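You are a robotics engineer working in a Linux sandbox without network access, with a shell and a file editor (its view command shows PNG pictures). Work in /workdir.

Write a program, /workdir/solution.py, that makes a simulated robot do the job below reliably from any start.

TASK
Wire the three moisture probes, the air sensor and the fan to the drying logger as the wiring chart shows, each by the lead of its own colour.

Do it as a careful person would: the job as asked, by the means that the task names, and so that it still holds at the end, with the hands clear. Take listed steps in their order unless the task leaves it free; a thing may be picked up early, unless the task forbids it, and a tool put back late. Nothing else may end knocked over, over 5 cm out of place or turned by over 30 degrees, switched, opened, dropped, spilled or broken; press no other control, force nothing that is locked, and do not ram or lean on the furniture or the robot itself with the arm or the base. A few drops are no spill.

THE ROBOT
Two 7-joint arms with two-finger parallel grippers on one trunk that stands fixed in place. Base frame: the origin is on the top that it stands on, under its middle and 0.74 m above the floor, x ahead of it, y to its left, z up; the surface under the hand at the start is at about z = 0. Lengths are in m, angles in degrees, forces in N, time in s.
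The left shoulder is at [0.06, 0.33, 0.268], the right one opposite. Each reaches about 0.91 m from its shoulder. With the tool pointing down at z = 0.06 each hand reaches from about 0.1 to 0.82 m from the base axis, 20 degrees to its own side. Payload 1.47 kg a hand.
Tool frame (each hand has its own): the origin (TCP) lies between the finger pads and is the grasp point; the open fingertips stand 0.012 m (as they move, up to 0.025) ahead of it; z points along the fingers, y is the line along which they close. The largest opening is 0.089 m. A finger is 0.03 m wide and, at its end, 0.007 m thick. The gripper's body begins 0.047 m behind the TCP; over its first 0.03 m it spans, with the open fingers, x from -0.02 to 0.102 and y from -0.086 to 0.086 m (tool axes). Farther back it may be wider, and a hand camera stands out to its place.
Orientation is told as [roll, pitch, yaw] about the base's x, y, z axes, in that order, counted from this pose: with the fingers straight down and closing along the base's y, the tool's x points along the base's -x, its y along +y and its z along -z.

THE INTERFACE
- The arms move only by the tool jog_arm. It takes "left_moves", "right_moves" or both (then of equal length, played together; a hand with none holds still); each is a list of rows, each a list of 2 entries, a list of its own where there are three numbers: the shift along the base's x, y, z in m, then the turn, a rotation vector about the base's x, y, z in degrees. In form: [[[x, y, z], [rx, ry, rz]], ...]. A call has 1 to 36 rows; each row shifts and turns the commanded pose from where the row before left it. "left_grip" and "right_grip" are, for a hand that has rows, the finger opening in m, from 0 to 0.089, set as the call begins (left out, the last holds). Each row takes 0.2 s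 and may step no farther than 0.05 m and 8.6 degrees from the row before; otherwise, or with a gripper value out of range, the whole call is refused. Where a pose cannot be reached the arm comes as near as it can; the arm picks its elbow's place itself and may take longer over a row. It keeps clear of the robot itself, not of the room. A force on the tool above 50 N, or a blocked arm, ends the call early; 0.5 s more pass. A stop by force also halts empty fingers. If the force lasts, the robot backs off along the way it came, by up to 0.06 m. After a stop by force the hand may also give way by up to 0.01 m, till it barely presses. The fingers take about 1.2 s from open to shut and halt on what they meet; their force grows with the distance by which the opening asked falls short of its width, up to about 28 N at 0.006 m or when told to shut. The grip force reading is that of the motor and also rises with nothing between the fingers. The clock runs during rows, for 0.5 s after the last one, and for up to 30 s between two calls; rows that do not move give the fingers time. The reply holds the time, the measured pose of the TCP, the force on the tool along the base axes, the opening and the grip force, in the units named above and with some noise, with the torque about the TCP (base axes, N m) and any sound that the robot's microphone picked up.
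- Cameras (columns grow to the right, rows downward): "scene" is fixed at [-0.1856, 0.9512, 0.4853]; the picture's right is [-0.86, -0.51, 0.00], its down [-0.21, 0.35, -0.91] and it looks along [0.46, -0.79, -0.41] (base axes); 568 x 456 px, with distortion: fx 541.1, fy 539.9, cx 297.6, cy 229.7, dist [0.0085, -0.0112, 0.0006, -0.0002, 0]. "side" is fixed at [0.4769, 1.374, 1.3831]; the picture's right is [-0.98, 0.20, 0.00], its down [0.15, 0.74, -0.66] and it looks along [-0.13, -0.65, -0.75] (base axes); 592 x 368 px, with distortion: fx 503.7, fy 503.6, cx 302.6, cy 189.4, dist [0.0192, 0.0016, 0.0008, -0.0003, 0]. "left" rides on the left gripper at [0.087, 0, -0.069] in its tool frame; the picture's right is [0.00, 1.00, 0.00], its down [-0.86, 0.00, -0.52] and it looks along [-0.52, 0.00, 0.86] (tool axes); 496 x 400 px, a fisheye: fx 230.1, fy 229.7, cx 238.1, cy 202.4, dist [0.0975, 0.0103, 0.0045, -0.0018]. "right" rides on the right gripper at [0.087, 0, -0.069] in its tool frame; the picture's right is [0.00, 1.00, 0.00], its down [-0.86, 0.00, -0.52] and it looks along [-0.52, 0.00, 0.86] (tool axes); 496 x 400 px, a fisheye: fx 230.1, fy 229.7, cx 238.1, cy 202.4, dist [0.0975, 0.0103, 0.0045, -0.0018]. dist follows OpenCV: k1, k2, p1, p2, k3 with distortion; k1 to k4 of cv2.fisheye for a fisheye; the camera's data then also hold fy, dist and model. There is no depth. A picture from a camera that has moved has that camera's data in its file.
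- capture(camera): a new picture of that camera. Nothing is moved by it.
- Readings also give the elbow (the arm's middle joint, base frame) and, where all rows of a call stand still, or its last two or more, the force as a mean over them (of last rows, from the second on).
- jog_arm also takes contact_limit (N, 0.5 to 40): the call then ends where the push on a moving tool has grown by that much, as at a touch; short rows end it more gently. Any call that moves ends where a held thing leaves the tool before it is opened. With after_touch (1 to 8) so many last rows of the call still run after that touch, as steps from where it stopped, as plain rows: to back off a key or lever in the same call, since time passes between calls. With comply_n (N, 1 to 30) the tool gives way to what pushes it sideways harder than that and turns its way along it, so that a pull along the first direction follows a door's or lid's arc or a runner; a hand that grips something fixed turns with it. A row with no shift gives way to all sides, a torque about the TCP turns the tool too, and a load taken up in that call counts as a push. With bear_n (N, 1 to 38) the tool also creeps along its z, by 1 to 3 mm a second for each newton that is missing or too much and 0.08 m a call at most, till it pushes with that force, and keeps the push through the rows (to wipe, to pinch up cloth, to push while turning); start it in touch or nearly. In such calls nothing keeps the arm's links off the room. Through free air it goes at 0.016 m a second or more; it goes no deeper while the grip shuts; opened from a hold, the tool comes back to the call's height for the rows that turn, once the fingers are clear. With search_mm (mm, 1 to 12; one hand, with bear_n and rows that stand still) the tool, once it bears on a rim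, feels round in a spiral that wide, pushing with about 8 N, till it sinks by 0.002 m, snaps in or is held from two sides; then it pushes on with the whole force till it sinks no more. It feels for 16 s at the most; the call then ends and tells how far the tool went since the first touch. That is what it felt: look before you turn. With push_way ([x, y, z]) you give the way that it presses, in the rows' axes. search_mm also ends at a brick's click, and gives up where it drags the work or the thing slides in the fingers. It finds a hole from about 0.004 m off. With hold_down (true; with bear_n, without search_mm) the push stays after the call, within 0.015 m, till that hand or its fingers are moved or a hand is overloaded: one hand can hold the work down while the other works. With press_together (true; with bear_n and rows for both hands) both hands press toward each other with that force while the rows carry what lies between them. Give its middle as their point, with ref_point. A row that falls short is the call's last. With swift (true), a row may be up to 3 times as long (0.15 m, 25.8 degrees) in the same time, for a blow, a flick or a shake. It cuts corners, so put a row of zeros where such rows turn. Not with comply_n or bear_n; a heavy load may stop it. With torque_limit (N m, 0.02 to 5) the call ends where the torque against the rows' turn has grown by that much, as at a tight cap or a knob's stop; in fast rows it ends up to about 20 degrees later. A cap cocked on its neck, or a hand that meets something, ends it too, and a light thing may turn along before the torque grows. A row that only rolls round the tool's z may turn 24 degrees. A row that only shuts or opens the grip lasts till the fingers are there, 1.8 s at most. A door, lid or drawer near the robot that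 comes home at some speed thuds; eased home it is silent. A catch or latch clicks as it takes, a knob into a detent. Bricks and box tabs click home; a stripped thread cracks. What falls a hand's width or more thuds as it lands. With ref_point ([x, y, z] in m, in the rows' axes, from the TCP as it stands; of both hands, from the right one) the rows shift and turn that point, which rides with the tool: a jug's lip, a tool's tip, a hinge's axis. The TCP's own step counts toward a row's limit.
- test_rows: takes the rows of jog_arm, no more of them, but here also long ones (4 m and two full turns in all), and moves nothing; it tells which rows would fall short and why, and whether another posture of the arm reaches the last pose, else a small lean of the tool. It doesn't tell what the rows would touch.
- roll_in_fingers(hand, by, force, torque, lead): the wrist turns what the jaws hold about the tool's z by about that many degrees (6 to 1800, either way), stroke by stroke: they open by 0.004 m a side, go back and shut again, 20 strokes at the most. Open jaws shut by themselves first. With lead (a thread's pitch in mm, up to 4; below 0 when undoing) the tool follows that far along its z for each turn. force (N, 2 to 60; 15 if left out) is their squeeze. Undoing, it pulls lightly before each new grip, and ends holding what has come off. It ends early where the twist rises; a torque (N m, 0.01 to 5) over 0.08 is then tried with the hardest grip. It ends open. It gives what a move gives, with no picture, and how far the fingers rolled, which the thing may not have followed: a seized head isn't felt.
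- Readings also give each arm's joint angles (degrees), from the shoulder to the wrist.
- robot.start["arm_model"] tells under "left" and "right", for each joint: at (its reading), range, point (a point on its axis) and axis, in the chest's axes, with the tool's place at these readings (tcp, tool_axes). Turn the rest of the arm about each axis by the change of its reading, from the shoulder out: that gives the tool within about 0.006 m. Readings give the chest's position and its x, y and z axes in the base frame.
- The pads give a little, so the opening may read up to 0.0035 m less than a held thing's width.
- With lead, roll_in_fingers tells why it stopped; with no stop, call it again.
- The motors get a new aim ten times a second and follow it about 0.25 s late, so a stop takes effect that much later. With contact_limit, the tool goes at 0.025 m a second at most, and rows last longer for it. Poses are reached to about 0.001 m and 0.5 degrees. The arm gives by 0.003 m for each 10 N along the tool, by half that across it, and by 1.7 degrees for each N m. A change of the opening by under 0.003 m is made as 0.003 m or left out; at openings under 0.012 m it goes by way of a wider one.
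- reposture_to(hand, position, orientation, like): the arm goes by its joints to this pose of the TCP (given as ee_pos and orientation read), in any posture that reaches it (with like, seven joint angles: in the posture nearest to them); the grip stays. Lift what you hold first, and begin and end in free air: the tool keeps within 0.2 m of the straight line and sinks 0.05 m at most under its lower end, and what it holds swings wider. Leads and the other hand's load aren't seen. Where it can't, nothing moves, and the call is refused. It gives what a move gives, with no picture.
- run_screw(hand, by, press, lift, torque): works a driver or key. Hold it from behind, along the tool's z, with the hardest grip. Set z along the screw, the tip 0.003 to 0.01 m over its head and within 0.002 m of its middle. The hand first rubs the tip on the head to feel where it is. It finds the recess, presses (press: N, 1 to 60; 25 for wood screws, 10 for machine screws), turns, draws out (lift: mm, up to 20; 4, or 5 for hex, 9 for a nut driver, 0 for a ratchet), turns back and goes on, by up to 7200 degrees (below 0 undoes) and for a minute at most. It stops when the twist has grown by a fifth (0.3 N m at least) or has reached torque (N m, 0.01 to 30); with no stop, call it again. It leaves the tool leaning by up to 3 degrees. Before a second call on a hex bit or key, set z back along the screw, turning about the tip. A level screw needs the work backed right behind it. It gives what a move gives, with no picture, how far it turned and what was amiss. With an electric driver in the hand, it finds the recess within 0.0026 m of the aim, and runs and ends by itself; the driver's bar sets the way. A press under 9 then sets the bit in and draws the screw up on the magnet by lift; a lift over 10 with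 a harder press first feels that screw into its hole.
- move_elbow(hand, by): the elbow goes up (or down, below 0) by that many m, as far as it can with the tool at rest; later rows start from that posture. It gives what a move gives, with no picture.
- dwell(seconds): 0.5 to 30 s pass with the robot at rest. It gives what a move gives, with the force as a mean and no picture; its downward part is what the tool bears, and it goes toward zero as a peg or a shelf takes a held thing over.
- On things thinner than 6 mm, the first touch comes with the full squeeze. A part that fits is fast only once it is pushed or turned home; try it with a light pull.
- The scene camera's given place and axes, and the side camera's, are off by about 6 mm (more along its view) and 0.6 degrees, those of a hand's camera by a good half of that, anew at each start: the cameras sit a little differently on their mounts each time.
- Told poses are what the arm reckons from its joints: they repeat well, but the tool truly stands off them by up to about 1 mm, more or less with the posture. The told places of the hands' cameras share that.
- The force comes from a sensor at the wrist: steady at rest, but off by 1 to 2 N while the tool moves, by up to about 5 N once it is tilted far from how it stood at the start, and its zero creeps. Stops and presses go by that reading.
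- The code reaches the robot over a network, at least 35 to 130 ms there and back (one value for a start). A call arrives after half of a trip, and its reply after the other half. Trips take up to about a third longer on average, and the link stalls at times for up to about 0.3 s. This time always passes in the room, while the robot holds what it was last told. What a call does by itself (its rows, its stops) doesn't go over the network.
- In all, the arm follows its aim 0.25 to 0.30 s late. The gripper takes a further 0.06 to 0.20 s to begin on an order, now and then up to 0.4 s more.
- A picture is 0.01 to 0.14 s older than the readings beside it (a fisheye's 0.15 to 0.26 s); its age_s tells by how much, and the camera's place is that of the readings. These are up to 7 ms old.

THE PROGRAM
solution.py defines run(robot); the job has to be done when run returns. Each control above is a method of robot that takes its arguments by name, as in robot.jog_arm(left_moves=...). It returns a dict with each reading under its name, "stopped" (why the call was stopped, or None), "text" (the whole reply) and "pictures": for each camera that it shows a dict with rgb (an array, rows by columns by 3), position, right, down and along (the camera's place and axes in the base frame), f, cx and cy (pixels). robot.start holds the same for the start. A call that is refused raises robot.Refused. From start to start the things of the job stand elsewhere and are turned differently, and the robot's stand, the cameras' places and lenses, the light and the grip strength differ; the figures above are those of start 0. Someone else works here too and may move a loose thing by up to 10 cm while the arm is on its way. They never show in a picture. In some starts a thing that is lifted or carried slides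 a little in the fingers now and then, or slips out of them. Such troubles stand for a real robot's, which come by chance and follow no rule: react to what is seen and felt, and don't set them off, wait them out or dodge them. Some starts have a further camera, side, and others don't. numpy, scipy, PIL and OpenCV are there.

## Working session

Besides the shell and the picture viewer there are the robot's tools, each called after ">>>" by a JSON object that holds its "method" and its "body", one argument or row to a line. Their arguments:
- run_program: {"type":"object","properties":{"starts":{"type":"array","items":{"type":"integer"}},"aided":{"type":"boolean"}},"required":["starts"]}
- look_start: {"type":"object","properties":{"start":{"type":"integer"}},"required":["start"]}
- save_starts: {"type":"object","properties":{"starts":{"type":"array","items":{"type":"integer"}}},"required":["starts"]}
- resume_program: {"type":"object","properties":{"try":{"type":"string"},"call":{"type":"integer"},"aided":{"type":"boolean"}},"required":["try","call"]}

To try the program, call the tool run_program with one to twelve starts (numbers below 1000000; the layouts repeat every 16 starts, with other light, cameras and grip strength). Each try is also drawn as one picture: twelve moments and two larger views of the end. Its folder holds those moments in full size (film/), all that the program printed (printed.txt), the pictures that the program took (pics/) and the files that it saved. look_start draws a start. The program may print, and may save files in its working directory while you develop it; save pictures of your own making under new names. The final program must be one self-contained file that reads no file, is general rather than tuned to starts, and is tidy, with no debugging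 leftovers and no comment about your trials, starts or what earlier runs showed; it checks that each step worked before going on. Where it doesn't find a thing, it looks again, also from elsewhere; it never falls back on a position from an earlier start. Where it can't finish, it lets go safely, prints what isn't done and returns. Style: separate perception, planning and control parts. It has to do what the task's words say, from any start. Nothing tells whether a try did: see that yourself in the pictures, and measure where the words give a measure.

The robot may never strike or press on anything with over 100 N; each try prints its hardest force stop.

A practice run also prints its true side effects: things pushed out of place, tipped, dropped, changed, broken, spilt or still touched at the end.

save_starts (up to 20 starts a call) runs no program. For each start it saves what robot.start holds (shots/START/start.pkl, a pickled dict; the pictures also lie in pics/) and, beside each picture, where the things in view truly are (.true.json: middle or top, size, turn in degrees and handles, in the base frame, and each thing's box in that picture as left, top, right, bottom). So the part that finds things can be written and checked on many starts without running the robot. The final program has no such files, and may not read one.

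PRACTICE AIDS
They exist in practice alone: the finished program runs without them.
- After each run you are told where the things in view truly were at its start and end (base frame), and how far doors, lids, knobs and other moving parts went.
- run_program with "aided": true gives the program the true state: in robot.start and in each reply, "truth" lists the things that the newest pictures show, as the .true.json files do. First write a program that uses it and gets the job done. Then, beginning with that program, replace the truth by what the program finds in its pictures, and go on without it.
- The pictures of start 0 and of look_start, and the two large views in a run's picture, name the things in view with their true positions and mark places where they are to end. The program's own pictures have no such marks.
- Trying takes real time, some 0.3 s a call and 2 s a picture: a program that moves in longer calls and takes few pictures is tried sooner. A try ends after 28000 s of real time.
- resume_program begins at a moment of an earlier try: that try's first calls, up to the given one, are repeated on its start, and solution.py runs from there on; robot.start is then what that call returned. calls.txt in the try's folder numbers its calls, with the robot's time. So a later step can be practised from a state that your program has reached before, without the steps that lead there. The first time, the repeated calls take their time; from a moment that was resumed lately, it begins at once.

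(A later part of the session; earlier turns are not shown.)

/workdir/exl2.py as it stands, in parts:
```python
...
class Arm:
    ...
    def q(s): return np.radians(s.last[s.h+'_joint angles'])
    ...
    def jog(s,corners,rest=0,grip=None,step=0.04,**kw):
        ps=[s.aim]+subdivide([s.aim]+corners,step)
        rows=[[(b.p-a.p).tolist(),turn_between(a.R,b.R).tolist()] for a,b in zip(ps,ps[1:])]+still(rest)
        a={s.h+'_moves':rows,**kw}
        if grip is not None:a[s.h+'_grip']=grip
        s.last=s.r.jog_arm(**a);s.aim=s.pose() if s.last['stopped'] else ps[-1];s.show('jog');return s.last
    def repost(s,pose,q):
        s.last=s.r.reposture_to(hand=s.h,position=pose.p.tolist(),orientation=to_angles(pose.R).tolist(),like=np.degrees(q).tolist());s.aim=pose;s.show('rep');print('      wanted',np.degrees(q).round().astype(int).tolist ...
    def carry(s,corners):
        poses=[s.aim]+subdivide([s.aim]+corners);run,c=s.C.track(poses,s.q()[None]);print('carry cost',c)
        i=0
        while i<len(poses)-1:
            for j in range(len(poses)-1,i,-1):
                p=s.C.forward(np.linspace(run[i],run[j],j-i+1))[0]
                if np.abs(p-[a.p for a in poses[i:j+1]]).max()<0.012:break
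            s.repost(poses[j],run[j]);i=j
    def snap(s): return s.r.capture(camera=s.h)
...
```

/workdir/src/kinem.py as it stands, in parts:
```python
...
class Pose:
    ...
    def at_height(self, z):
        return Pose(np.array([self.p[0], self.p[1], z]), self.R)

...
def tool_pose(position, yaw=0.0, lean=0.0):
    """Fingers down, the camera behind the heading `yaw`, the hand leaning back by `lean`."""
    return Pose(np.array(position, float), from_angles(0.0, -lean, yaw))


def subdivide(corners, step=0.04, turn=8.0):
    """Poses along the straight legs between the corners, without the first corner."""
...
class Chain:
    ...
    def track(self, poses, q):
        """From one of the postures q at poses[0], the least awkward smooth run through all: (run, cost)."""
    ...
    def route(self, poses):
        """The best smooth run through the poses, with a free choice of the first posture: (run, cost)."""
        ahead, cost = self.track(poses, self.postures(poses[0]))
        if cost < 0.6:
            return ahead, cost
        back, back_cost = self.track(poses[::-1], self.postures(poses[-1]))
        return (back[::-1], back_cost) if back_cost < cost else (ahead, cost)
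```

```bash
cd /workdir; cat cam.py; cat exl2.py; cat solution.py
```

```text
import numpy as np, cv2, json, pickle
class Cam:
    def __init__(s,d):
        s.p=np.array(d['position'],float); R=np.array([d['right'],d['down'],d['along']],float).T
        u,_,vt=np.linalg.svd(R); s.R=u@vt
        s.fx=d['f'];s.fy=d.get('fy',d['f']);s.cx=d['cx'];s.cy=d['cy'];s.k=np.array(d.get('dist',[0]*5),float);s.fish=d.get('model')=='fisheye'
        s.K=np.array([[s.fx,0,s.cx],[0,s.fy,s.cy],[0,0,1]])
        s.rgb=d.get('rgb')
    def project(s,P):
        P=np.asarray(P,float);c=(P-s.p)@s.R
        x,y,z=c[...,0],c[...,1],c[...,2]
        if s.fish:
            r=np.hypot(x,y)+1e-12;t=np.arctan2(r,z);t2=t*t
            g=t*(1+t2*(s.k[0]+t2*(s.k[1]+t2*(s.k[2]+t2*s.k[3]))))/r
            return np.stack([s.fx*g*x+s.cx,s.fy*g*y+s.cy],-1)
        x=x/z;y=y/z;r2=x*x+y*y;k=s.k
        g=1+k[0]*r2+k[1]*r2*r2+k[4]*r2**3
        return np.stack([s.fx*(x*g+2*k[2]*x*y+k[3]*(r2+2*x*x))+s.cx,s.fy*(y*g+k[2]*(r2+2*y*y)+2*k[3]*x*y)+s.cy],-1)
    def ray(s,uv):
        uv=np.asarray(uv,float);sh=uv.shape[:-1];u=uv.reshape(-1,1,2)
        n=(cv2.fisheye.undistortPoints(u,s.K,s.k) if s.fish else cv2.undistortPoints(u,s.K,s.k)).reshape(-1,2)
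        d=np.c_[n,np.ones(len(n))]@s.R.T;d/=np.linalg.norm(d,axis=1,keepdims=True)
        return d.reshape(*sh,3)
    def hit(s,uv,z):
        d=s.ray(uv);return s.p+d*((z-s.p[2])/d[...,2])[...,None]
def load(path):
    d=json.load(open(path[:-4]+'.json'));d['rgb']=cv2.imread(path)[...,::-1].copy();return Cam(d)
def tri(obs):
    A=np.zeros((3,3));b=np.zeros(3)
    for c,uv in obs:
        d=c.ray(uv);M=np.eye(3)-np.outer(d,d);A+=M;b+=M@c.p
    return np.linalg.solve(A,b)
def ortho(c,x0,x1,y0,y1,z,res=0.001):
    X,Y=np.meshgrid(np.arange(x1,x0,-res),np.arange(y1,y0,-res),indexing='ij')
    uv=c.project(np.stack([X,Y,np.full_like(X,z)],-1)).astype(np.float32)
    return cv2.remap(c.rgb,uv[...,0],uv[...,1],cv2.INTER_CUBIC)
from scipy.spatial.transform import Rotation as Rot
def cal(c,x):
    c.p=c.p+c.R@np.array(x[:3]);c.R=c.R@Rot.from_rotvec(np.radians(x[3:])).as_matrix();return c
def plane(c,o,eu,ev,ur,vr,res,grid=0.02):
    V,U=np.meshgrid(np.arange(vr[1],vr[0],-res),np.arange(ur[0],ur[1],res),indexing='ij')
    uv=c.project(np.array(o)+U[...,None]*np.array(eu)+V[...,None]*np.array(ev)).astype(np.float32)
    im=cv2.remap(c.rgb,uv[...,0],uv[...,1],cv2.INTER_CUBIC)[...,::-1].copy()
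    if grid:
        for u in np.arange(np.ceil(ur[0]/grid)*grid,ur[1],grid):
            for v in np.arange(np.ceil(vr[0]/grid)*grid,vr[1],grid):
                cv2.circle(im,(int((u-ur[0])/res),int((vr[1]-v)/res)),1,(0,0,255),-1)
            cv2.putText(im,'%d'%round(u*1000),(int((u-ur[0])/res)-10,im.shape[0]-3),0,0.35,(0,255,255),1)
        for v in np.arange(np.ceil(vr[0]/grid)*grid,vr[1],grid):cv2.putText(im,'%d'%round(v*1000),(0,int((vr[1]-v)/res)+4),0,0.35,(0,255,255),1)
    return im
def still(n): return [[[0,0,0],[0,0,0]]]*n
def heard(r): return [l for l in r['text'].split('\n') if l.startswith('heard')]
class Arm:
    def __init__(s,robot,h):
        s.r=robot;s.h=h;s.last=robot.start
        import pickle
        s.C=Chain(robot.start if 'arm_model' in robot.start else MODEL,h);s.aim=s.pose()
    def pose(s): return Pose(np.array(s.last[s.h+'_ee_pos']),from_angles(*s.last[s.h+'_orientation']))
    def q(s): return np.radians(s.last[s.h+'_joint angles'])
    def show(s,t=''):
        r=s.last;h=s.h
        print(t,h,r['time'],r[h+'_ee_pos'],r[h+'_orientation'],'F',r.get(h+'_mean force',r[h+'_force']),r[h+'_width'],np.round(r[h+'_joint angles']).astype(int).tolist(),(r['stopped'] or '')[:50],heard(r))
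    def jog(s,corners,rest=0,grip=None,step=0.04,**kw):
        ps=[s.aim]+subdivide([s.aim]+corners,step)
        rows=[[(b.p-a.p).tolist(),turn_between(a.R,b.R).tolist()] for a,b in zip(ps,ps[1:])]+still(rest)
        a={s.h+'_moves':rows,**kw}
        if grip is not None:a[s.h+'_grip']=grip
        s.last=s.r.jog_arm(**a);s.aim=s.pose() if s.last['stopped'] else ps[-1];s.show('jog');return s.last
    def repost(s,pose,q):
        s.last=s.r.reposture_to(hand=s.h,position=pose.p.tolist(),orientation=to_angles(pose.R).tolist(),like=np.degrees(q).tolist());s.aim=pose;s.show('rep');print('      wanted',np.degrees(q).round().astype(int).tolist())
    def carry(s,corners):
        poses=[s.aim]+subdivide([s.aim]+corners);run,c=s.C.track(poses,s.q()[None]);print('carry cost',c)
        i=0
        while i<len(poses)-1:
            for j in range(len(poses)-1,i,-1):
                p=s.C.forward(np.linspace(run[i],run[j],j-i+1))[0]
                if np.abs(p-[a.p for a in poses[i:j+1]]).max()<0.012:break
            s.repost(poses[j],run[j]);i=j
    def snap(s): return s.r.capture(camera=s.h)
    def insert(s,mouth,x_touch,gm=1.5,fmax=26):
        h=s.h;r=s.last;F0=np.array(r[h+'_mean force']);cmd=np.zeros(6)
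        for k in range(50):
            p=np.array(r[h+'_ee_pos']);F=np.array(r[h+'_mean force'])-F0;T=np.array(r[h+'_torque'])
            depth=p[0]-x_touch
            c=np.array(mouth)+[max(depth,0)/2,0,0]
            M=T-np.cross(c-p,F)
            print(k,'d',round(depth*1000,1),(p*1000).round(1),r[h+'_orientation'],'F',F.round(1),'M',M.round(2),'cmd',(cmd[:3]*1000).round(1),cmd[3:].round(1),heard(r))
            if 'snap' in r['text'] or F[0]<-fmax:break
            adv=0.002 if np.hypot(F[1],F[2])<1.5 else 0.0
            d=np.array([adv,0.00035*F[1],0.00035*F[2]]);w=gm*M*[0,1,1]*(depth>0.004)
            d2=d+np.cross(np.radians(w),p-c)
            cmd+=np.r_[d2,w];s.aim=Pose(s.aim.p+d2,turned(w)@s.aim.R)
            r=s.last=s.r.jog_arm(**{h+'_moves':[[list(d2),list(w)]]+still(3)})
np.set_printoptions(suppress=True)
MODEL= {'arm_model': {'left': {'at': [75.47, -24.24, -50.58, 122.49, -19.25, 74.49, -147.17], 'range': [[-175.0, 175.0], [-116.0, 118.0], [-175.0, 175.0], [-3.0, 181.0], [-175.0, 175.0], [-95.0, 178.0], [-175.0, 175.0]], 'point': [[0.06, 0.33, 0.0], [0.06, 0.33, 0.0], [0.0298, 0.4464, 0.2672], [0.0767, 0.4272, 0.2809], [0.3841, 0.2588, 0.2589], [0.3841, 0.2588, 0.2589], [0.4477, 0.2177, 0.1617]], 'axis': [[0.0, 0.0, -1.0], [0.968, 0.2509, 0.0], [0.103, -0.3974, -0.9118], [0.438, 0.8412, -0.3171], [-0.8086, 0.5228, 0.2699], [0.5431, 0.8397, 0.0004], [0.0019, -0.0017, 1.0]], 'slides': [False, False, False, False, False, False, False], 'tcp': [0.4474, 0.218, 0.0119], 'tool_axes': [[-1.0, 0.0011, 0.0019], [0.0011, 1.0, 0.0017], [-0.0019, 0.0017, -1.0]]}, 'right': {'at': [60.61, -23.78, -22.26, 119.83, -8.91, 82.48, -138.69], 'range': [[-175.0, 175.0], [-116.0, 118.0], [-175.0, 175.0], [-3.0, 181.0], [-175.0, 175.0], [-95.0, 178.0], [-175.0, 175.0]], 'point':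 [[0.06, -0.33, 0.0], [0.06, -0.33, 0.0], [0.002, -0.433, 0.2682], [0.0412, -0.404, 0.2877], [0.3119, -0.1824, 0.3186], [0.3119, -0.1824, 0.3186], [0.369, -0.1324, 0.2216]], 'axis': [[0.0, 0.0, 1.0], [-0.8713, 0.4907, 0.0], [-0.1979, -0.3514, 0.9151], [-0.6363, 0.7562, 0.1528], [0.7453, 0.6537, -0.1314], [-0.6595, 0.7517, -0.0008], [0.0002, -0.001, -1.0]], 'slides': [False, False, False, False, False, False, False], 'tcp': [0.369, -0.1326, 0.0718], 'tool_axes': [[-1.0, 0.0009, -0.0002], [0.0009, 1.0, -0.001], [0.0002, -0.001, -1.0]]}}, 'chest position': [0.0001, 0.0002, 0.2681], 'chest axes': [[1.0, 0.0004, 0.0], [-0.0004, 1.0, 0.0], [0.0, 0.0, 1.0]]}
import math
from dataclasses import dataclass, field

import cv2
import numpy as np
from scipy import ndimage
from scipy.optimize import least_squares
from scipy.spatial.transform import Rotation

# ----------------------------------------------------------------------------
# Geometry and kinematics
# ----------------------------------------------------------------------------
FINGERS_DOWN = np.diag([-1.0, 1.0, -1.0])
UP = np.array([0.0, 0.0, 1.0])


def from_angles(roll, pitch, yaw):
    return Rotation.from_euler("xyz", [roll, pitch, yaw], degrees=True).as_matrix() @ FINGERS_DOWN


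def to_angles(axes):
    return Rotation.from_matrix(axes @ FINGERS_DOWN).as_euler("xyz", degrees=True)


def turn_between(start, end):
    """Rotation vector (degrees, base axes) that takes one set of axes to another."""
    return Rotation.from_matrix(end @ start.T).as_rotvec(degrees=True)


def turned(vector_deg):
    return Rotation.from_rotvec(vector_deg, degrees=True).as_matrix()


def heading(yaw):
    return np.array([math.cos(math.radians(yaw)), math.sin(math.radians(yaw)), 0.0])


def wrap(angle):
    return (angle + 180.0) % 360.0 - 180.0


@dataclass
class Pose:
    p: np.ndarray
    R: np.ndarray

    def shifted(self, by):
        return Pose(self.p + np.asarray(by, float), self.R)

    def at_height(self, z):
        return Pose(np.array([self.p[0], self.p[1], z]), self.R)

    def towards(self, other, share):
        return Pose(self.p + share * (other.p - self.p), turned(share * turn_between(self.R, other.R)) @ self.R)

    def place(self, points):
        return np.asarray(points) @ self.R.T + self.p


def tool_pose(position, yaw=0.0, lean=0.0):
    """Fingers down, the camera behind the heading `yaw`, the hand leaning back by `lean`."""
    return Pose(np.array(position, float), from_angles(0.0, -lean, yaw))


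def subdivide(corners, step=0.04, turn=8.0):
    """Poses along the straight legs between the corners, without the first corner."""
    poses = []
    for a, b in zip(corners, corners[1:]):
        n = max(1, math.ceil(np.linalg.norm(b.p - a.p) / step), math.ceil(np.linalg.norm(turn_between(a.R, b.R)) / turn))
        poses += [a.towards(b, k / n) for k in range(1, n + 1)]
    return poses


class Chain:
    """One arm's joints. Angles are in radians; the methods work on many postures at once."""

    def __init__(self, start, side):
        model = start["arm_model"][side]
        chest, axes = np.array(start["chest position"]), np.array(start["chest axes"])
        self.rest = np.radians(model["at"])
        self.low, self.high = np.radians(model["range"]).T
        self.points = np.array(model["point"]) @ axes + chest
        self.axes = np.array(model["axis"]) @ axes
        self.axes /= np.linalg.norm(self.axes, axis=1, keepdims=True)
        self.tcp = np.array(model["tcp"]) @ axes + chest
        self.tool = (np.array(model["tool_axes"]) @ axes).T
        self.cross = np.cross(np.eye(3), self.axes[:, None, :])
        self.shoulder = self.points[0]
        self.seeds = np.random.default_rng(0).uniform(-1, 1, (160, 7)) * [1.8, 0.8, 1.4, 0.8, 3.0, 1.2, 3.0]
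        self.seeds[:, 3] += 2.2

    def forward(self, q):
        n = len(q)
        R, t = np.tile(np.eye(3), (n, 1, 1)), np.zeros((n, 3))
        points, axes = np.empty((n, 7, 3)), np.empty((n, 7, 3))
        for i, K in enumerate(self.cross):
            points[:, i], axes[:, i] = R @ self.points[i] + t, R @ self.axes[i]
            angle = (q[:, i] - self.rest[i])[:, None, None]
            R = R @ (np.eye(3) + np.sin(angle) * K + (1 - np.cos(angle)) * (K @ K))
            t = points[:, i] - R @ self.points[i]
        return R @ self.tcp + t, R @ self.tool, points, axes

    def solve(self, position, orientation, q, rounds=25):
        """The postures next to q that reach the pose(s), and which of them do."""
        margin = math.radians(5.0)
        q = np.clip(q, self.low + margin, self.high - margin)
        for k in range(rounds + 1):
            p, R, points, axes = self.forward(q)
            twist = Rotation.from_matrix(orientation @ R.transpose(0, 2, 1)).as_rotvec()
            error = np.hstack([position - p, 0.3 * twist])
            size = np.linalg.norm(error, axis=1)
            if k == rounds or size.max() < 1e-4:
                return q, size < 5e-4
            J = np.concatenate([np.cross(axes, p[:, None] - points), 0.3 * axes], axis=2)
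            step = (J @ np.linalg.solve(J.transpose(0, 2, 1) @ J + 1e-4 * np.eye(6), error[..., None]))[..., 0]
            step *= np.minimum(1.0, 0.5 / (np.abs(step).max(axis=1, keepdims=True) + 1e-9))
            q = np.clip(q + step, self.low + margin, self.high - margin)

    def awkwardness(self, q):
        """Grows as the elbow sinks, a joint nears its stop or the wrist straightens."""
        room = np.degrees(np.minimum(q - self.low, self.high - q))
        comfort = np.array([50.0, 25.0, 50.0, 12.0, 20.0, 20.0, 25.0])
        stops = (np.clip(1 - room / comfort, 0, 1) ** 2).sum(axis=1)
        elbow = np.clip(self.shoulder[2] + 0.29 - self.forward(q)[2][:, 3, 2], 0, None)
        straight = np.clip(1 - np.abs(q[:, 5]) / 0.3, 0, 1)
        return 2.0 * stops + 6.0 * elbow + 0.6 * straight + 0.1 * q[:, 2] ** 2 + 0.2 * (q[:, 5] < 0)

    def eased(self, pose, q, stride):
        """Each posture swivelled by at most `stride` to wherever it is least awkward."""
        p, _, points, axes = self.forward(q)
        swivel = np.linalg.svd(np.concatenate([np.cross(axes, p[:, None] - points), axes], axis=2))[0][:, :, 6]
        tries, reached = self.solve(pose.p, pose.R, np.vstack([q, q + stride * swivel, q - stride * swivel]), 4)
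        cost = np.where(reached, self.awkwardness(tries), np.inf).reshape(3, -1)
        cost[1:] += 0.1 * stride
        best, each = cost.argmin(axis=0), np.arange(len(q))
        return tries.reshape(3, -1, 7)[best, each], cost[best, each]

    def postures(self, pose):
        """Distinct postures for a pose."""
        q, reached = self.solve(pose.p, pose.R, self.seeds, 30)
        q = q[reached]
        for stride in (0.4, 0.2) if len(q) else ():
            q = self.eased(pose, q, stride)[0]
        return q[np.unique(np.round(q / 0.35), axis=0, return_index=True)[1]]

    def track(self, poses, q):
        """From one of the postures q at poses[0], the least awkward smooth run through all: (run, cost)."""
        if not len(q):
            return None, np.inf
        runs, worst = q[:, None], self.awkwardness(q)
        total = worst.copy()
        for pose in poses[1:]:
            q, cost = self.eased(pose, self.solve(pose.p, pose.R, runs[:, -1], 6)[0], 0.15)
            jump = np.abs(q - runs[:, -1]).max(axis=1)
            keep = np.isfinite(cost) & (jump < 0.6)
            if not keep.any():
                return None, np.inf
            runs = np.concatenate([runs, q[:, None]], axis=1)[keep]
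            worst, total = np.maximum(worst, cost)[keep], (total + cost + jump)[keep]
        score = 0.5 * worst + 0.5 * total / len(poses)
        return runs[score.argmin()], score.min()

    def route(self, poses):
        """The best smooth run through the poses, with a free choice of the first posture: (run, cost)."""
        ahead, cost = self.track(poses, self.postures(poses[0]))
        if cost < 0.6:
            return ahead, cost
        back, back_cost = self.track(poses[::-1], self.postures(poses[-1]))
        return (back[::-1], back_cost) if back_cost < cost else (ahead, cost)
def still(n): return [[[0,0,0],[0,0,0]]]*n
def heard(r): return [l for l in r['text'].split('\n') if l.startswith('heard')]
class Arm:
    def __init__(s,robot,h):
        s.r=robot;s.h=h;s.last=robot.start
        import pickle
        s.C=Chain(robot.start if 'arm_model' in robot.start else MODEL,h);s.aim=s.pose()
    def pose(s): return Pose(np.array(s.last[s.h+'_ee_pos']),from_angles(*s.last[s.h+'_orientation']))
    def q(s): return np.radians(s.last[s.h+'_joint angles'])
    def show(s,t=''):
        r=s.last;h=s.h
        print(t,h,r['time'],r[h+'_ee_pos'],r[h+'_orientation'],'F',r.get(h+'_mean force',r[h+'_force']),r[h+'_width'],np.round(r[h+'_joint angles']).astype(int).tolist(),(r['stopped'] or '')[:50],heard(r))
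    def jog(s,corners,rest=0,grip=None,step=0.04,**kw):
        ps=[s.aim]+subdivide([s.aim]+corners,step)
        rows=[[(b.p-a.p).tolist(),turn_between(a.R,b.R).tolist()] for a,b in zip(ps,ps[1:])]+still(rest)
        a={s.h+'_moves':rows,**kw}
        if grip is not None:a[s.h+'_grip']=grip
        s.last=s.r.jog_arm(**a);s.aim=s.pose() if s.last['stopped'] else ps[-1];s.show('jog');return s.last
    def repost(s,pose,q):
        s.last=s.r.reposture_to(hand=s.h,position=pose.p.tolist(),orientation=to_angles(pose.R).tolist(),like=np.degrees(q).tolist());s.aim=pose;s.show('rep');print('      wanted',np.degrees(q).round().astype(int).tolist())
    def carry(s,corners):
        poses=[s.aim]+subdivide([s.aim]+corners);run,c=s.C.track(poses,s.q()[None]);print('carry cost',c)
        i=0
        while i<len(poses)-1:
            for j in range(len(poses)-1,i,-1):
                p=s.C.forward(np.linspace(run[i],run[j],j-i+1))[0]
                if np.abs(p-[a.p for a in poses[i:j+1]]).max()<0.012:break
            s.repost(poses[j],run[j]);i=j
    def snap(s): return s.r.capture(camera=s.h)
    def insert(s,mouth,x_touch,gm=1.5,fmax=26):
        h=s.h;r=s.last;F0=np.array(r[h+'_mean force']);cmd=np.zeros(6)
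        for k in range(50):
            p=np.array(r[h+'_ee_pos']);F=np.array(r[h+'_mean force'])-F0;T=np.array(r[h+'_torque'])
            depth=p[0]-x_touch
            c=np.array(mouth)+[max(depth,0)/2,0,0]
            M=T-np.cross(c-p,F)
            print(k,'d',round(depth*1000,1),(p*1000).round(1),r[h+'_orientation'],'F',F.round(1),'M',M.round(2),'cmd',(cmd[:3]*1000).round(1),cmd[3:].round(1),heard(r))
            if 'snap' in r['text'] or F[0]<-fmax:break
            adv=0.002 if np.hypot(F[1],F[2])<1.5 else 0.0
            d=np.array([adv,0.00035*F[1],0.00035*F[2]]);w=gm*M*[0,1,1]*(depth>0.004)
            d2=d+np.cross(np.radians(w),p-c)
            cmd+=np.r_[d2,w];s.aim=Pose(s.aim.p+d2,turned(w)@s.aim.R)
            r=s.last=s.r.jog_arm(**{h+'_moves':[[list(d2),list(w)]]+still(3)})
np.set_printoptions(suppress=True)
MODEL= {'arm_model': {'left': {'at': [75.47, -24.24, -50.58, 122.49, -19.25, 74.49, -147.17], 'range': [[-175.0, 175.0], [-116.0, 118.0], [-175.0, 175.0], [-3.0, 181.0], [-175.0, 175.0], [-95.0, 178.0], [-175.0, 175.0]], 'point': [[0.06, 0.33, 0.0], [0.06, 0.33, 0.0], [0.0298, 0.4464, 0.2672], [0.0767, 0.4272, 0.2809], [0.3841, 0.2588, 0.2589], [0.3841, 0.2588, 0.2589], [0.4477, 0.2177, 0.1617]], 'axis': [[0.0, 0.0, -1.0], [0.968, 0.2509, 0.0], [0.103, -0.3974, -0.9118], [0.438, 0.8412, -0.3171], [-0.8086, 0.5228, 0.2699], [0.5431, 0.8397, 0.0004], [0.0019, -0.0017, 1.0]], 'slides': [False, False, False, False, False, False, False], 'tcp': [0.4474, 0.218, 0.0119], 'tool_axes': [[-1.0, 0.0011, 0.0019], [0.0011, 1.0, 0.0017], [-0.0019, 0.0017, -1.0]]}, 'right': {'at': [60.61, -23.78, -22.26, 119.83, -8.91, 82.48, -138.69], 'range': [[-175.0, 175.0], [-116.0, 118.0], [-175.0, 175.0], [-3.0, 181.0], [-175.0, 175.0], [-95.0, 178.0], [-175.0, 175.0]], 'point':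 [[0.06, -0.33, 0.0], [0.06, -0.33, 0.0], [0.002, -0.433, 0.2682], [0.0412, -0.404, 0.2877], [0.3119, -0.1824, 0.3186], [0.3119, -0.1824, 0.3186], [0.369, -0.1324, 0.2216]], 'axis': [[0.0, 0.0, 1.0], [-0.8713, 0.4907, 0.0], [-0.1979, -0.3514, 0.9151], [-0.6363, 0.7562, 0.1528], [0.7453, 0.6537, -0.1314], [-0.6595, 0.7517, -0.0008], [0.0002, -0.001, -1.0]], 'slides': [False, False, False, False, False, False, False], 'tcp': [0.369, -0.1326, 0.0718], 'tool_axes': [[-1.0, 0.0009, -0.0002], [0.0009, 1.0, -0.001], [0.0002, -0.001, -1.0]]}}, 'chest position': [0.0001, 0.0002, 0.2681], 'chest axes': [[1.0, 0.0004, 0.0], [-0.0004, 1.0, 0.0], [0.0, 0.0, 1.0]]}
def run(robot):
    L=Arm(robot,'left');R=Arm(robot,'right')
    L.jog([tool_pose([0.25,0.3,0.3])])
    a=tool_pose([0.324,-0.2905,0.1],-6);b=tool_pose([0.33,0,0.08])
    q,c=R.C.route([a]+subdivide([a,b]))
    R.repost(a.at_height(0.25),R.C.solve(a.at_height(0.25).p,a.R,q[:1])[0][0])
    R.jog([a.at_height(0.03)],grip=0.024)
    R.jog([a.at_height(0.02)],contact_limit=3)
    R.jog([a.at_height(0.026)],grip=0,rest=5)
    R.jog([a.at_height(0.08)])
    R.carry([b])
    R.jog([tool_pose([0.35,0,0.0637])],rest=3)
    R.insert([0.4,0,0.045],0.355)
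    R.jog([R.pose()],rest=0)
    R.jog([R.aim],rest=3,grip=0.024)
    R.jog([R.aim.shifted([-0.02,0,0.06])],rest=2);R.snap()
    # black plug, leaning
    e=heading(-15);c=np.array([0.267,-0.225,0])
    a=tool_pose(c-0.010*e+[0,0,0.1],-15,20);b=tool_pose([0.35,-0.32,0.09],0,20)
    q,c=R.C.route([a]+subdivide([a,b]))
    R.jog([R.aim.at_height(0.25)])
    R.repost(a.at_height(0.25),R.C.solve(a.at_height(0.25).p,a.R,q[:1])[0][0])
    R.jog([a.at_height(0.06)],grip=0.024,rest=2);R.snap()
    R.jog([a.at_height(0.035)])
    R.jog([a.at_height(0.02)],contact_limit=3);z=R.aim.p[2]+0.0005
    R.jog([a.at_height(z)],grip=0,rest=5);R.snap()
    R.jog([a.at_height(0.09)],rest=2);R.snap()
    R.carry([b])
    R.jog([tool_pose([0.35,-0.32,0.045+z-0.00725],0,20)],rest=3);R.snap()
    R.jog([tool_pose([0.362,-0.32,0.045+z-0.00725],0,20)],rest=3);R.snap()
    R.insert([0.4,-0.32,0.045],0.4-0.0095-0.025)
    R.snap()
    R.jog([R.pose()],rest=0)
    R.jog([R.aim],rest=3,grip=0.024)
    R.jog([R.aim.shifted([-0.04,0,0.06])],rest=2);R.snap()
```

View /workdir/runs/007_start1/film.png

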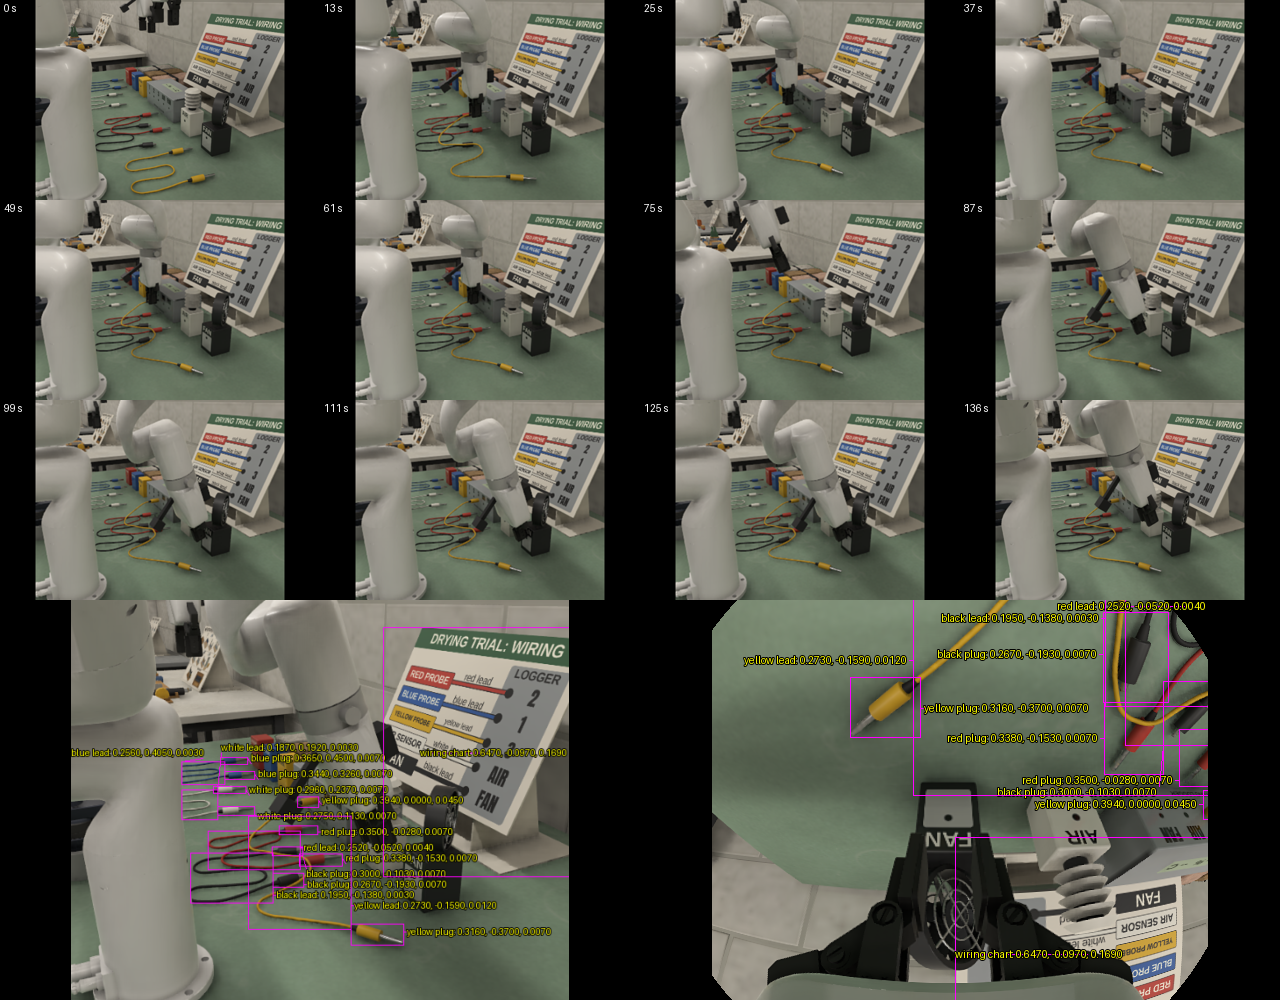

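```bash
cd /workdir; cat montage.py; python montage.py tmp/m.png 3 1 runs/007_start1/pics/{055,060,065,067,072,074}_right.png; tail -n 75 runs/007_start1/printed.txt | cut -c1-200
```

```text
import sys,cv2,numpy as np
def montage(files,out,cols,scale=1.0,labels=None):
    ims=[cv2.imread(f) if isinstance(f,str) else f for f in files]
    ims=[cv2.resize(i,None,fx=scale,fy=scale,interpolation=cv2.INTER_CUBIC if scale>1 else cv2.INTER_AREA) for i in ims]
    H=max(i.shape[0] for i in ims);W=max(i.shape[1] for i in ims)
    rows=(len(ims)+cols-1)//cols
    M=np.zeros((rows*H,cols*W,3),np.uint8)
    for k,i in enumerate(ims):
        r,c=divmod(k,cols);M[r*H:r*H+i.shape[0],c*W:c*W+i.shape[1]]=i
        t=labels[k] if labels else (files[k][-30:] if isinstance(files[k],str) else str(k))
        cv2.putText(M,t,(c*W+4,r*H+14),0,0.45,(0,255,255),1)
    cv2.imwrite(out,M)
if __name__=='__main__':
    montage(sys.argv[4:],sys.argv[1],int(sys.argv[2]),float(sys.argv[3]))
5 d 3.1 [358.1  -0.2  62.7] [0.1, -0.1, 0.0] F [-0.3 -0.2  0.1] M [-0.01 -0.05  0.02] cmd [ 8.  -0.2 -0.7] [0. 0. 0.] []
6 d 5.5 [360.5  -0.   62.8] [0.1, -0.1, -0.1] F [-0.4 -0.2  0.2] M [-0.05 -0.03  0.02] cmd [10.  -0.3 -0.6] [0. 0. 0.] []
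7 d 6.6 [361.6  -0.8  62.7] [0.1, -0.1, 0.0] F [-0.4  0.   0.2] M [ 0.03 -0.05  0.01] cmd [12.  -0.4 -0.6] [ 0. -0.  0.] []
8 d 7.7 [362.7  -0.1  62.8] [0.0, 0.0, 0.0] F [-3.5 -0.2  0.7] M [-0.04 -0.02  0.01] cmd [14.  -0.4 -0.6] [ 0.  -0.1  0. ] []
9 d 8.2 [363.2  -0.3  62.9] [0.0, 0.2, 0.1] F [-5.   0.2  0.3] M [-0.01  0.01 -0.  ] cmd [16.  -0.5 -0.3] [ 0.  -0.1  0.1] []
10 d 8.8 [363.8  -0.4  62.8] [-0.1, 0.3, 0.1] F [-7.4 -0.6  1.3] M [-0.02 -0.03  0.  ] cmd [18.  -0.4 -0.2] [ 0.  -0.1  0.1] []
11 d 11.9 [366.9  -0.3  62.9] [0.0, 0.2, 0.1] F [-6.4 -0.   1.1] M [-0.03 -0.04  0.01] cmd [19.9 -0.6  0.2] [ 0.  -0.2  0.1] []
12 d 13.7 [368.7  -0.4  62.9] [0.0, 0.2, 0.1] F [-6.1 -0.1  1.2] M [-0.06  0.01  0.  ] cmd [21.9 -0.6  0.6] [ 0.  -0.2  0.1] []
13 d 14.9 [369.9  -0.4  62.9] [-0.1, 0.4, 0.2] F [-7.1 -0.1  0. ] M [ 0.   -0.01  0.01] cmd [23.9 -0.7  1. ] [ 0.  -0.2  0.1] []
14 d 15.6 [370.6  -0.1  63.1] [-0.2, 0.5, 0.2] F [-10.5  -1.4   1.5] M [ 0.07 -0.03  0.02] cmd [25.9 -0.7  1. ] [ 0.  -0.2  0.1] []
15 d 15.6 [370.6  -0.2  63.1] [-0.2, 0.5, 0.3] F [-8.9 -0.5  0.4] M [ 0.07 -0.02  0.02] cmd [25.9 -1.2  1.5] [ 0.  -0.3  0.1] []
16 d 15.9 [370.9  -0.2  63.1] [-0.3, 0.6, 0.3] F [-12.5  -1.3   2.3] M [0.03 0.01 0.02] cmd [27.9 -1.4  1.6] [ 0.  -0.3  0.1] []
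17 d 16.0 [371.   -0.5  63.2] [-0.2, 0.7, 0.5] F [-11.    1.2  -0.5] M [ 0.01 -0.02  0.02] cmd [27.9 -1.9  2.5] [ 0.  -0.3  0.2] []
18 d 16.1 [371.1  -0.7  63.3] [-0.2, 0.9, 0.6] F [-14.6   0.7   1. ] M [ 0.04 -0.01  0.01] cmd [29.9 -1.4  2.3] [ 0.  -0.3  0.2] []
19 d 16.8 [371.8  -0.6  63.1] [-0.3, 0.7, 0.7] F [-17.2  -0.5   1.9] M [0.01 0.02 0.01] cmd [31.9 -1.2  2.6] [ 0.  -0.3  0.2] []
20 d 16.9 [371.9  -0.7  63.2] [-0.3, 0.8, 0.8] F [-16.9   0.2   0.4] M [0.03 0.01 0.01] cmd [31.9 -1.4  3.3] [ 0.  -0.3  0.2] []
21 d 17.1 [372.1  -0.6  63.3] [-0.4, 0.8, 0.8] F [-19.4  -1.    1.6] M [ 0.02 -0.02  0.  ] cmd [33.9 -1.4  3.5] [ 0.  -0.3  0.3] []
22 d 17.1 [372.1  -0.6  63.3] [-0.4, 0.8, 0.8] F [-19.4  -1.    1.6] M [-0.   -0.01  0.  ] cmd [33.9 -1.7  4. ] [ 0.  -0.3  0.3] []
23 d 17.2 [372.2  -0.7  63.3] [-0.3, 0.9, 0.9] F [-17.6   1.4  -1.1] M [ 0.01 -0.03 -0.01] cmd [33.9 -2.   4.6] [ 0.  -0.3  0.3] []
24 d 17.2 [372.2  -0.6  63.4] [-0.4, 1.0, 0.8] F [-18.7  -0.1  -0.2] M [0.01 0.02 0.  ] cmd [33.9 -1.5  4.2] [ 0.  -0.4  0.3] []
25 d 17.5 [372.5  -0.9  63.1] [-0.5, 1.0, 1.0] F [-22.6  -0.5   2.5] M [ 0.01 -0.07 -0.01] cmd [35.9 -1.6  4.1] [ 0.  -0.3  0.3] []
26 d 17.5 [372.5  -1.   63.2] [-0.5, 1.0, 1.1] F [-22.4   0.4   0.5] M [ 0.   -0.04 -0.05] cmd [35.9 -1.7  4.9] [ 0.  -0.4  0.2] []
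27 d 17.7 [372.7  -0.9  63.2] [-0.6, 1.2, 1.0] F [-24.8  -0.8   1.8] M [ 0.01 -0.11 -0.05] cmd [37.8 -1.5  5.1] [ 0.  -0.5  0.2] []
28 d 19.1 [374.1  -0.7  63.2] [-0.5, 0.8, 0.8] F [-22.    0.9  -1.9] M [ 0.01 -0.11 -0.09] cmd [37.8 -1.8  5.6] [ 0.  -0.7  0.1] []
29 d 22.3 [377.3  -0.5  63.1] [-0.4, 0.6, 0.7] F [-18.6  -0.1  -1.3] M [ 0.03 -0.07 -0.01] cmd [37.7 -1.4  4.9] [ 0.  -0.8 -0. ] []
30 d 23.5 [378.5  -0.6  63.1] [-0.4, 0.5, 0.7] F [-18.5   0.2  -1.3] M [ 0.04 -0.04 -0.02] cmd [39.7 -1.4  4.3] [ 0.  -0.9 -0.1] []
31 d 26.6 [381.6  -0.5  63.1] [-0.3, 0.4, 0.6] F [-17.8  -0.2  -0.2] M [ 0.05 -0.04 -0.  ] cmd [41.7 -1.3  3.8] [ 0.  -1.  -0.1] ['heard: snap']
jog right 65.3 [0.3816, -0.0004, 0.0631] [-0.4, 0.4, 0.5] F [-1.0, -0.4, -0.1] 0.0144 [49, 14, -4, 130, 2, 37, -136]  []
jog right 67.0 [0.3816, -0.0004, 0.063] [-0.4, 0.4, 0.6] F [-0.22, -0.26, 0.05] 0.0237 [49, 14, -4, 130, 2, 37, -136]  []
jog right 68.5 [0.3616, -0.0005, 0.1231] [-0.4, 0.4, 0.6] F [-0.33, -0.1, 0.35] 0.0237 [50, 4, -3, 130, 0, 46, -133]  []
jog right 70.2 [0.3613, -0.0008, 0.25] [-0.3, 0.4, 0.5] F [0.0, -0.3, 0.1] 0.0237 [49, -5, -2, 119, 0, 67, -133]  []
rep right 75.1 [0.2567, -0.2227, 0.2498] [-0.1, -20.1, -14.9] F [0.2, -0.2, 0.2] 0.0237 [37, -30, 10, 142, 165, -59, 68]  []
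      wanted [38, -30, 9, 142, 165, -59, 68]
jog right 77.2 [0.2575, -0.2217, 0.0602] [-0.1, -20.1, -14.8] F [0.64, 0.17, -0.55] 0.0237 [22, -7, 40, 162, 141, -24, 113]  []
jog right 78.5 [0.2574, -0.222, 0.0352] [-0.1, -20.1, -14.9] F [0.2, 0.1, -0.2] 0.0237 [19, -1, 50, 167, 119, -22, 142]  []
jog right 81.7 [0.2576, -0.2234, 0.0312] [-0.2, -20.1, -14.9] F [-0.4, -0.6, 2.7] 0.0237 [141, 0, -72, 169, 114, -22, 149] stopped in row 1 (right hand): the force on the to []
jog right 83.6 [0.2571, -0.2211, 0.0317] [0.4, -19.8, -15.2] F [-0.13, 0.22, 0.84] 0.0 [140, -3, -70, 169, 112, -24, 151]  []
jog right 85.2 [0.2567, -0.2209, 0.0896] [0.4, -19.8, -15.2] F [-0.23, -0.3, 0.99] 0.0 [126, -28, -57, 166, 117, -50, 138]  []
carry cost 0.5881747966920043
rep right 87.1 [0.3267, -0.2956, 0.0903] [0.0, -19.9, -3.7] F [-0.4, 0.1, 0.3] 0.0 [89, -31, -54, 165, 111, -40, 97]  []
      wanted [93, -34, -57, 165, 108, -43, 100]
rep right 88.3 [0.35, -0.32, 0.0903] [0.0, -19.9, -0.2] F [-0.4, 0.2, 0.3] 0.0 [84, -30, -59, 161, 111, -37, 83]  []
      wanted [86, -33, -61, 161, 108, -39, 85]
jog right 89.8 [0.3502, -0.3198, 0.0698] [-0.2, -19.9, -0.1] F [0.01, -0.21, -0.12] 0.0 [85, -24, -61, 163, 106, -30, 89]  []
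jog right 91.5 [0.3617, -0.3196, 0.0697] [-0.1, -19.9, -0.1] F [-0.46, -0.28, 0.02] 0.0 [87, -22, -64, 160, 108, -28, 87]  []
0 d -3.8 [ 361.7 -319.6   69.7] [-0.1, -19.9, -0.1] F [0. 0. 0.] M [ 0.04 -0.07  0.01] cmd [0. 0. 0.] [0. 0. 0.] []
1 d -1.5 [ 364.  -319.7   69.7] [-0.2, -19.9, -0.1] F [ 0.3  0.  -0.1] M [ 0.03 -0.02  0.01] cmd [2. 0. 0.] [0. 0. 0.] []
2 d 0.9 [ 366.4 -319.8   69.3] [-0.2, -19.9, -0.1] F [0.4 0.2 0.1] M [-0.    0.01 -0.01] cmd [ 4.  0. -0.] [0. 0. 0.] []
3 d 2.0 [ 367.5 -319.4   69.5] [-0.2, -19.9, -0.1] F [ 0.2  0.3 -0. ] M [-0.03  0.   -0.02] cmd [ 6.   0.1 -0. ] [0. 0. 0.] []
4 d 4.6 [ 370.1 -319.2   69.4] [-0.1, -19.9, -0.1] F [0.3 0.1 0.2] M [ 0.01  0.   -0.  ] cmd [ 8.   0.2 -0. ] [0. 0. 0.] []
5 d 6.9 [ 372.4 -319.3   69.4] [-0.2, -19.9, -0.1] F [0.2 0.2 0.1] M [-0.   -0.01 -0.01] cmd [10.   0.2  0.1] [ 0.  0. -0.] []
6 d 8.3 [ 373.8 -319.1   68.9] [-0.2, -19.9, -0.1] F [ 0.3  0.3 -0.1] M [ 0.   -0.02  0.  ] cmd [12.   0.3  0.1] [ 0. -0. -0.] []
7 d 10.7 [ 376.2 -319.4   69.4] [-0.1, -19.9, -0.1] F [0.2 0.2 0. ] M [ 0.03 -0.01  0.01] cmd [14.   0.4  0. ] [ 0. -0. -0.] []
8 d 12.6 [ 378.1 -319.6   69.1] [-0.2, -19.9, -0.2] F [-0.8 -0.2  0.1] M [ 0.03 -0.03  0.01] cmd [16.   0.4  0. ] [ 0.  -0.1  0. ] []
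9 d 12.7 [ 378.2 -319.6   69. ] [-0.3, -19.7, 0.0] F [-5.5 -0.3  2.4] M [ 0.04 -0.02  0.02] cmd [18.   0.3  0.1] [ 0.  -0.1  0. ] []
10 d 12.7 [ 378.2 -319.6   69.1] [-0.2, -19.6, 0.0] F [-3.9 -0.   0.3] M [-0.01 -0.02  0.  ] cmd [17.9  0.2  0.9] [ 0.  -0.1  0.1] []
11 d 12.7 [ 378.2 -319.7   69. ] [-0.1, -19.7, 0.1] F [-9.1  0.3  1.6] M [-0.01 -0.02 -0.01] cmd [19.9  0.2  1. ] [ 0.  -0.1  0.1] []
12 d 12.7 [ 378.2 -319.7   69.1] [-0.1, -19.6, 0.1] F [-7.8  0.6 -1.6] M [-0.02 -0.08 -0.01] cmd [19.9  0.3  1.5] [ 0.  -0.2  0. ] []
13 d 12.7 [ 378.2 -319.7   69. ] [-0.1, -19.7, 0.0] F [-9.5  0.2  1.7] M [-0.01 -0.06 -0.  ] cmd [19.9  0.6  0.9] [ 0.  -0.3  0. ] []
14 d 12.7 [ 378.2 -319.7   69.1] [-0.1, -19.7, 0.0] F [-5.7 -0.5 -2.5] M [ 0.   -0.03  0.01] cmd [19.8  0.6  1.5] [ 0.  -0.4  0. ] []
15 d 12.7 [ 378.2 -319.7   69.1] [-0.1, -19.7, 0.0] F [-9.5  0.2  1.7] M [ 0.   -0.04  0.01] cmd [19.8  0.5  0.5] [ 0.  -0.4  0. ] []
16 d 12.7 [ 378.2 -319.7   69.1] [-0.1, -19.7, 0.0] F [-9.5  0.2  1.7] M [ 0.02 -0.07  0.02] cmd [19.8  0.5  1.1] [ 0.  -0.5  0. ] []
17 d 12.5 [ 378.  -319.7   68.9] [-0.1, -20.1, 0.1] F [-8.2  0.7 -1.9] M [ 0.03 -0.1   0.  ] cmd [19.7  0.6  1.6] [ 0.  -0.6  0.1] []
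18 d 12.5 [ 378.  -319.7   68.8] [-0.2, -20.3, 0.1] F [-7.4 -0.3  0.4] M [-0.  -0.1 -0. ] cmd [19.7  0.9  0.9] [ 0.  -0.7  0.1] []
19 d 12.6 [ 378.1 -319.6   68.9] [-0.3, -20.1, 0.1] F [-13.1   0.1   3.2] M [-0.02 -0.09 -0.01] cmd [21.6  0.8  0.9] [ 0.  -0.9  0.1] []
20 d 12.6 [ 378.1 -319.6   68.9] [-0.2, -20.0, 0.1] F [-11.6   0.6  -0. ] M [-0.03 -0.11 -0.  ] cmd [21.6  0.8  2. ] [ 0.  -1.   0.1] []
21 d 12.6 [ 378.1 -319.6   68.9] [-0.4, -20.1, 0.2] F [-16.7   0.6   1.8] M [-0.   -0.12  0.01] cmd [23.5  1.   1.9] [ 0.  -1.2  0.1] []
22 d 12.5 [ 378.  -319.7   68.8] [-0.1, -20.3, 0.1] F [-15.2   0.4  -0.9] M [ 0.01 -0.16  0.01] cmd [23.4  1.2  2.5] [ 0.  -1.4  0.1] []
23 d 12.5 [ 378.  -319.7   68.8] [-0.1, -20.2, 0.1] F [-18.4  -0.3   0.9] M [ 0.02 -0.13  0.02] cmd [25.3  1.3  2. ] [ 0.  -1.6  0.1] []
24 d 12.5 [ 378.  -319.7   68.7] [-0.1, -20.5, 0.2] F [-23.4   0.8   3.5] M [ 0.09 -0.16  0.02] cmd [27.2  1.2  2.3] [ 0.  -1.8  0.1] []
25 d 12.5 [ 378.  -319.7   68.7] [-0.1, -20.4, 0.2] F [-22.    0.6   0.7] M [-0.   -0.14 -0.  ] cmd [27.2  1.5  3.4] [ 0.  -2.   0.2] []
26 d 12.5 [ 378.  -319.7   68.7] [-0.1, -20.5, 0.2] F [-26.8   1.3   3.4] M [ 0.04 -0.11  0.03] cmd [29.1  1.7  3.5] [ 0.  -2.2  0.2] []
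jog right 131.9 [0.3779, -0.3197, 0.0686] [-0.1, -20.5, 0.2] F [-0.7, 0.1, -0.2] 0.0 [91, -19, -70, 158, 108, -26, 85]  []
jog right 134.0 [0.3776, -0.3197, 0.0686] [-0.1, -20.5, 0.1] F [-1.17, 0.38, -0.06] 0.024 [91, -19, -70, 158, 108, -26, 85]  []
jog right 135.5 [0.3379, -0.3195, 0.1282] [-0.1, -20.5, 0.2] F [-0.81, -0.24, 0.96] 0.024 [81, -40, -51, 160, 117, -47, 77]  []
```

View /workdir/tmp/m.png

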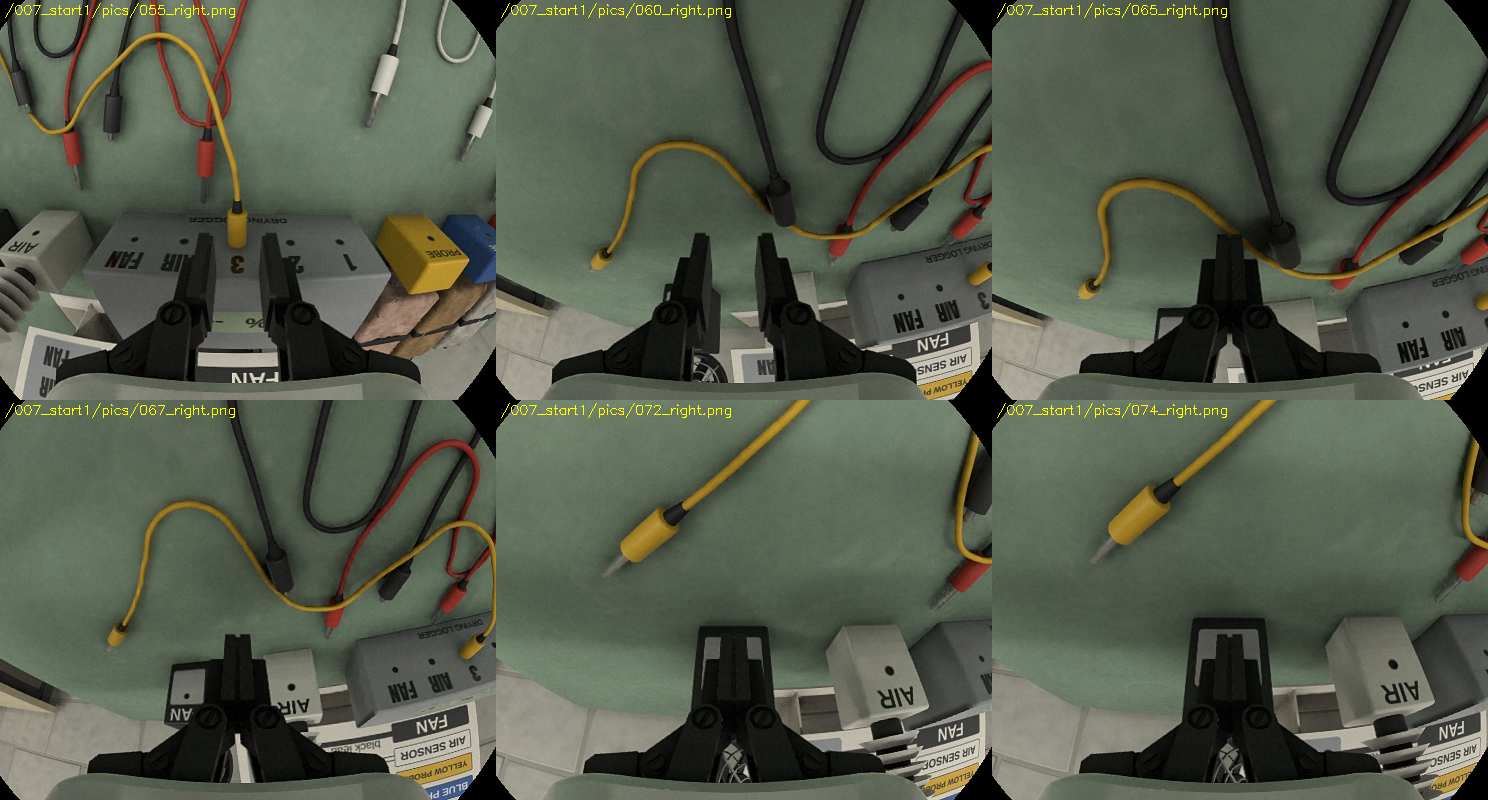

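```bash
cd /workdir; cat > /tmp/survey_run.py <<'EOF'
def run(robot):
    import time
    arms={h:Arm(robot,h) for h in ('left','right')}
    for h,sg in (('left',1),('right',-1)):
        A=arms[h]
        pk=tool_pose([0.25,sg*0.6,0.3],sg*30)
        A.jog([A.aim.at_height(0.3),pk],grip=0.089)
    for h,sg in (('left',1),('right',-1)):
        A=arms[h];A.last=arms['right'].last if h=='left' else arms['left'].last
        views=[tool_pose([0.33,sg*y,0.22],0,-15) for y in (0.62,0.42,0.22,0.02)]+[tool_pose([0.30,sg*y,0.25],0,20) for y in (0.02,0.32)]
        views+=[tool_pose([0.30,sg*y,0.14],yaw*sg,20) for y,yaw in ((0.5,-20),(0.35,15),(0.2,-20),(0.05,10))]
        for v in views:
            try:
                ps=[A.aim]+subdivide([A.aim,v]);q,c=A.C.track(ps,A.q()[None])
                if q is None or c>1.5:
                    hi=tool_pose([0.27,v.p[1],0.3]);ps=[hi]+subdivide([hi,v]);q,c=A.C.route(ps)
                    A.jog([A.aim.at_height(0.3)]);A.repost(hi,q[0])
                A.carry([v]);A.jog([v],rest=1);A.snap()
            except Exception as e:print('ERR',repr(e)[:200])
        A.jog([A.aim.at_height(0.3),tool_pose([0.25,sg*0.6,0.3],sg*30)])
EOF
sed 's/^MODEL=.*/MODEL=None/' exl2.py > /tmp/e.py; cat src/head.py src/kinem.py /tmp/e.py /tmp/survey_run.py > solution.py
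```

```text
(no output)
```

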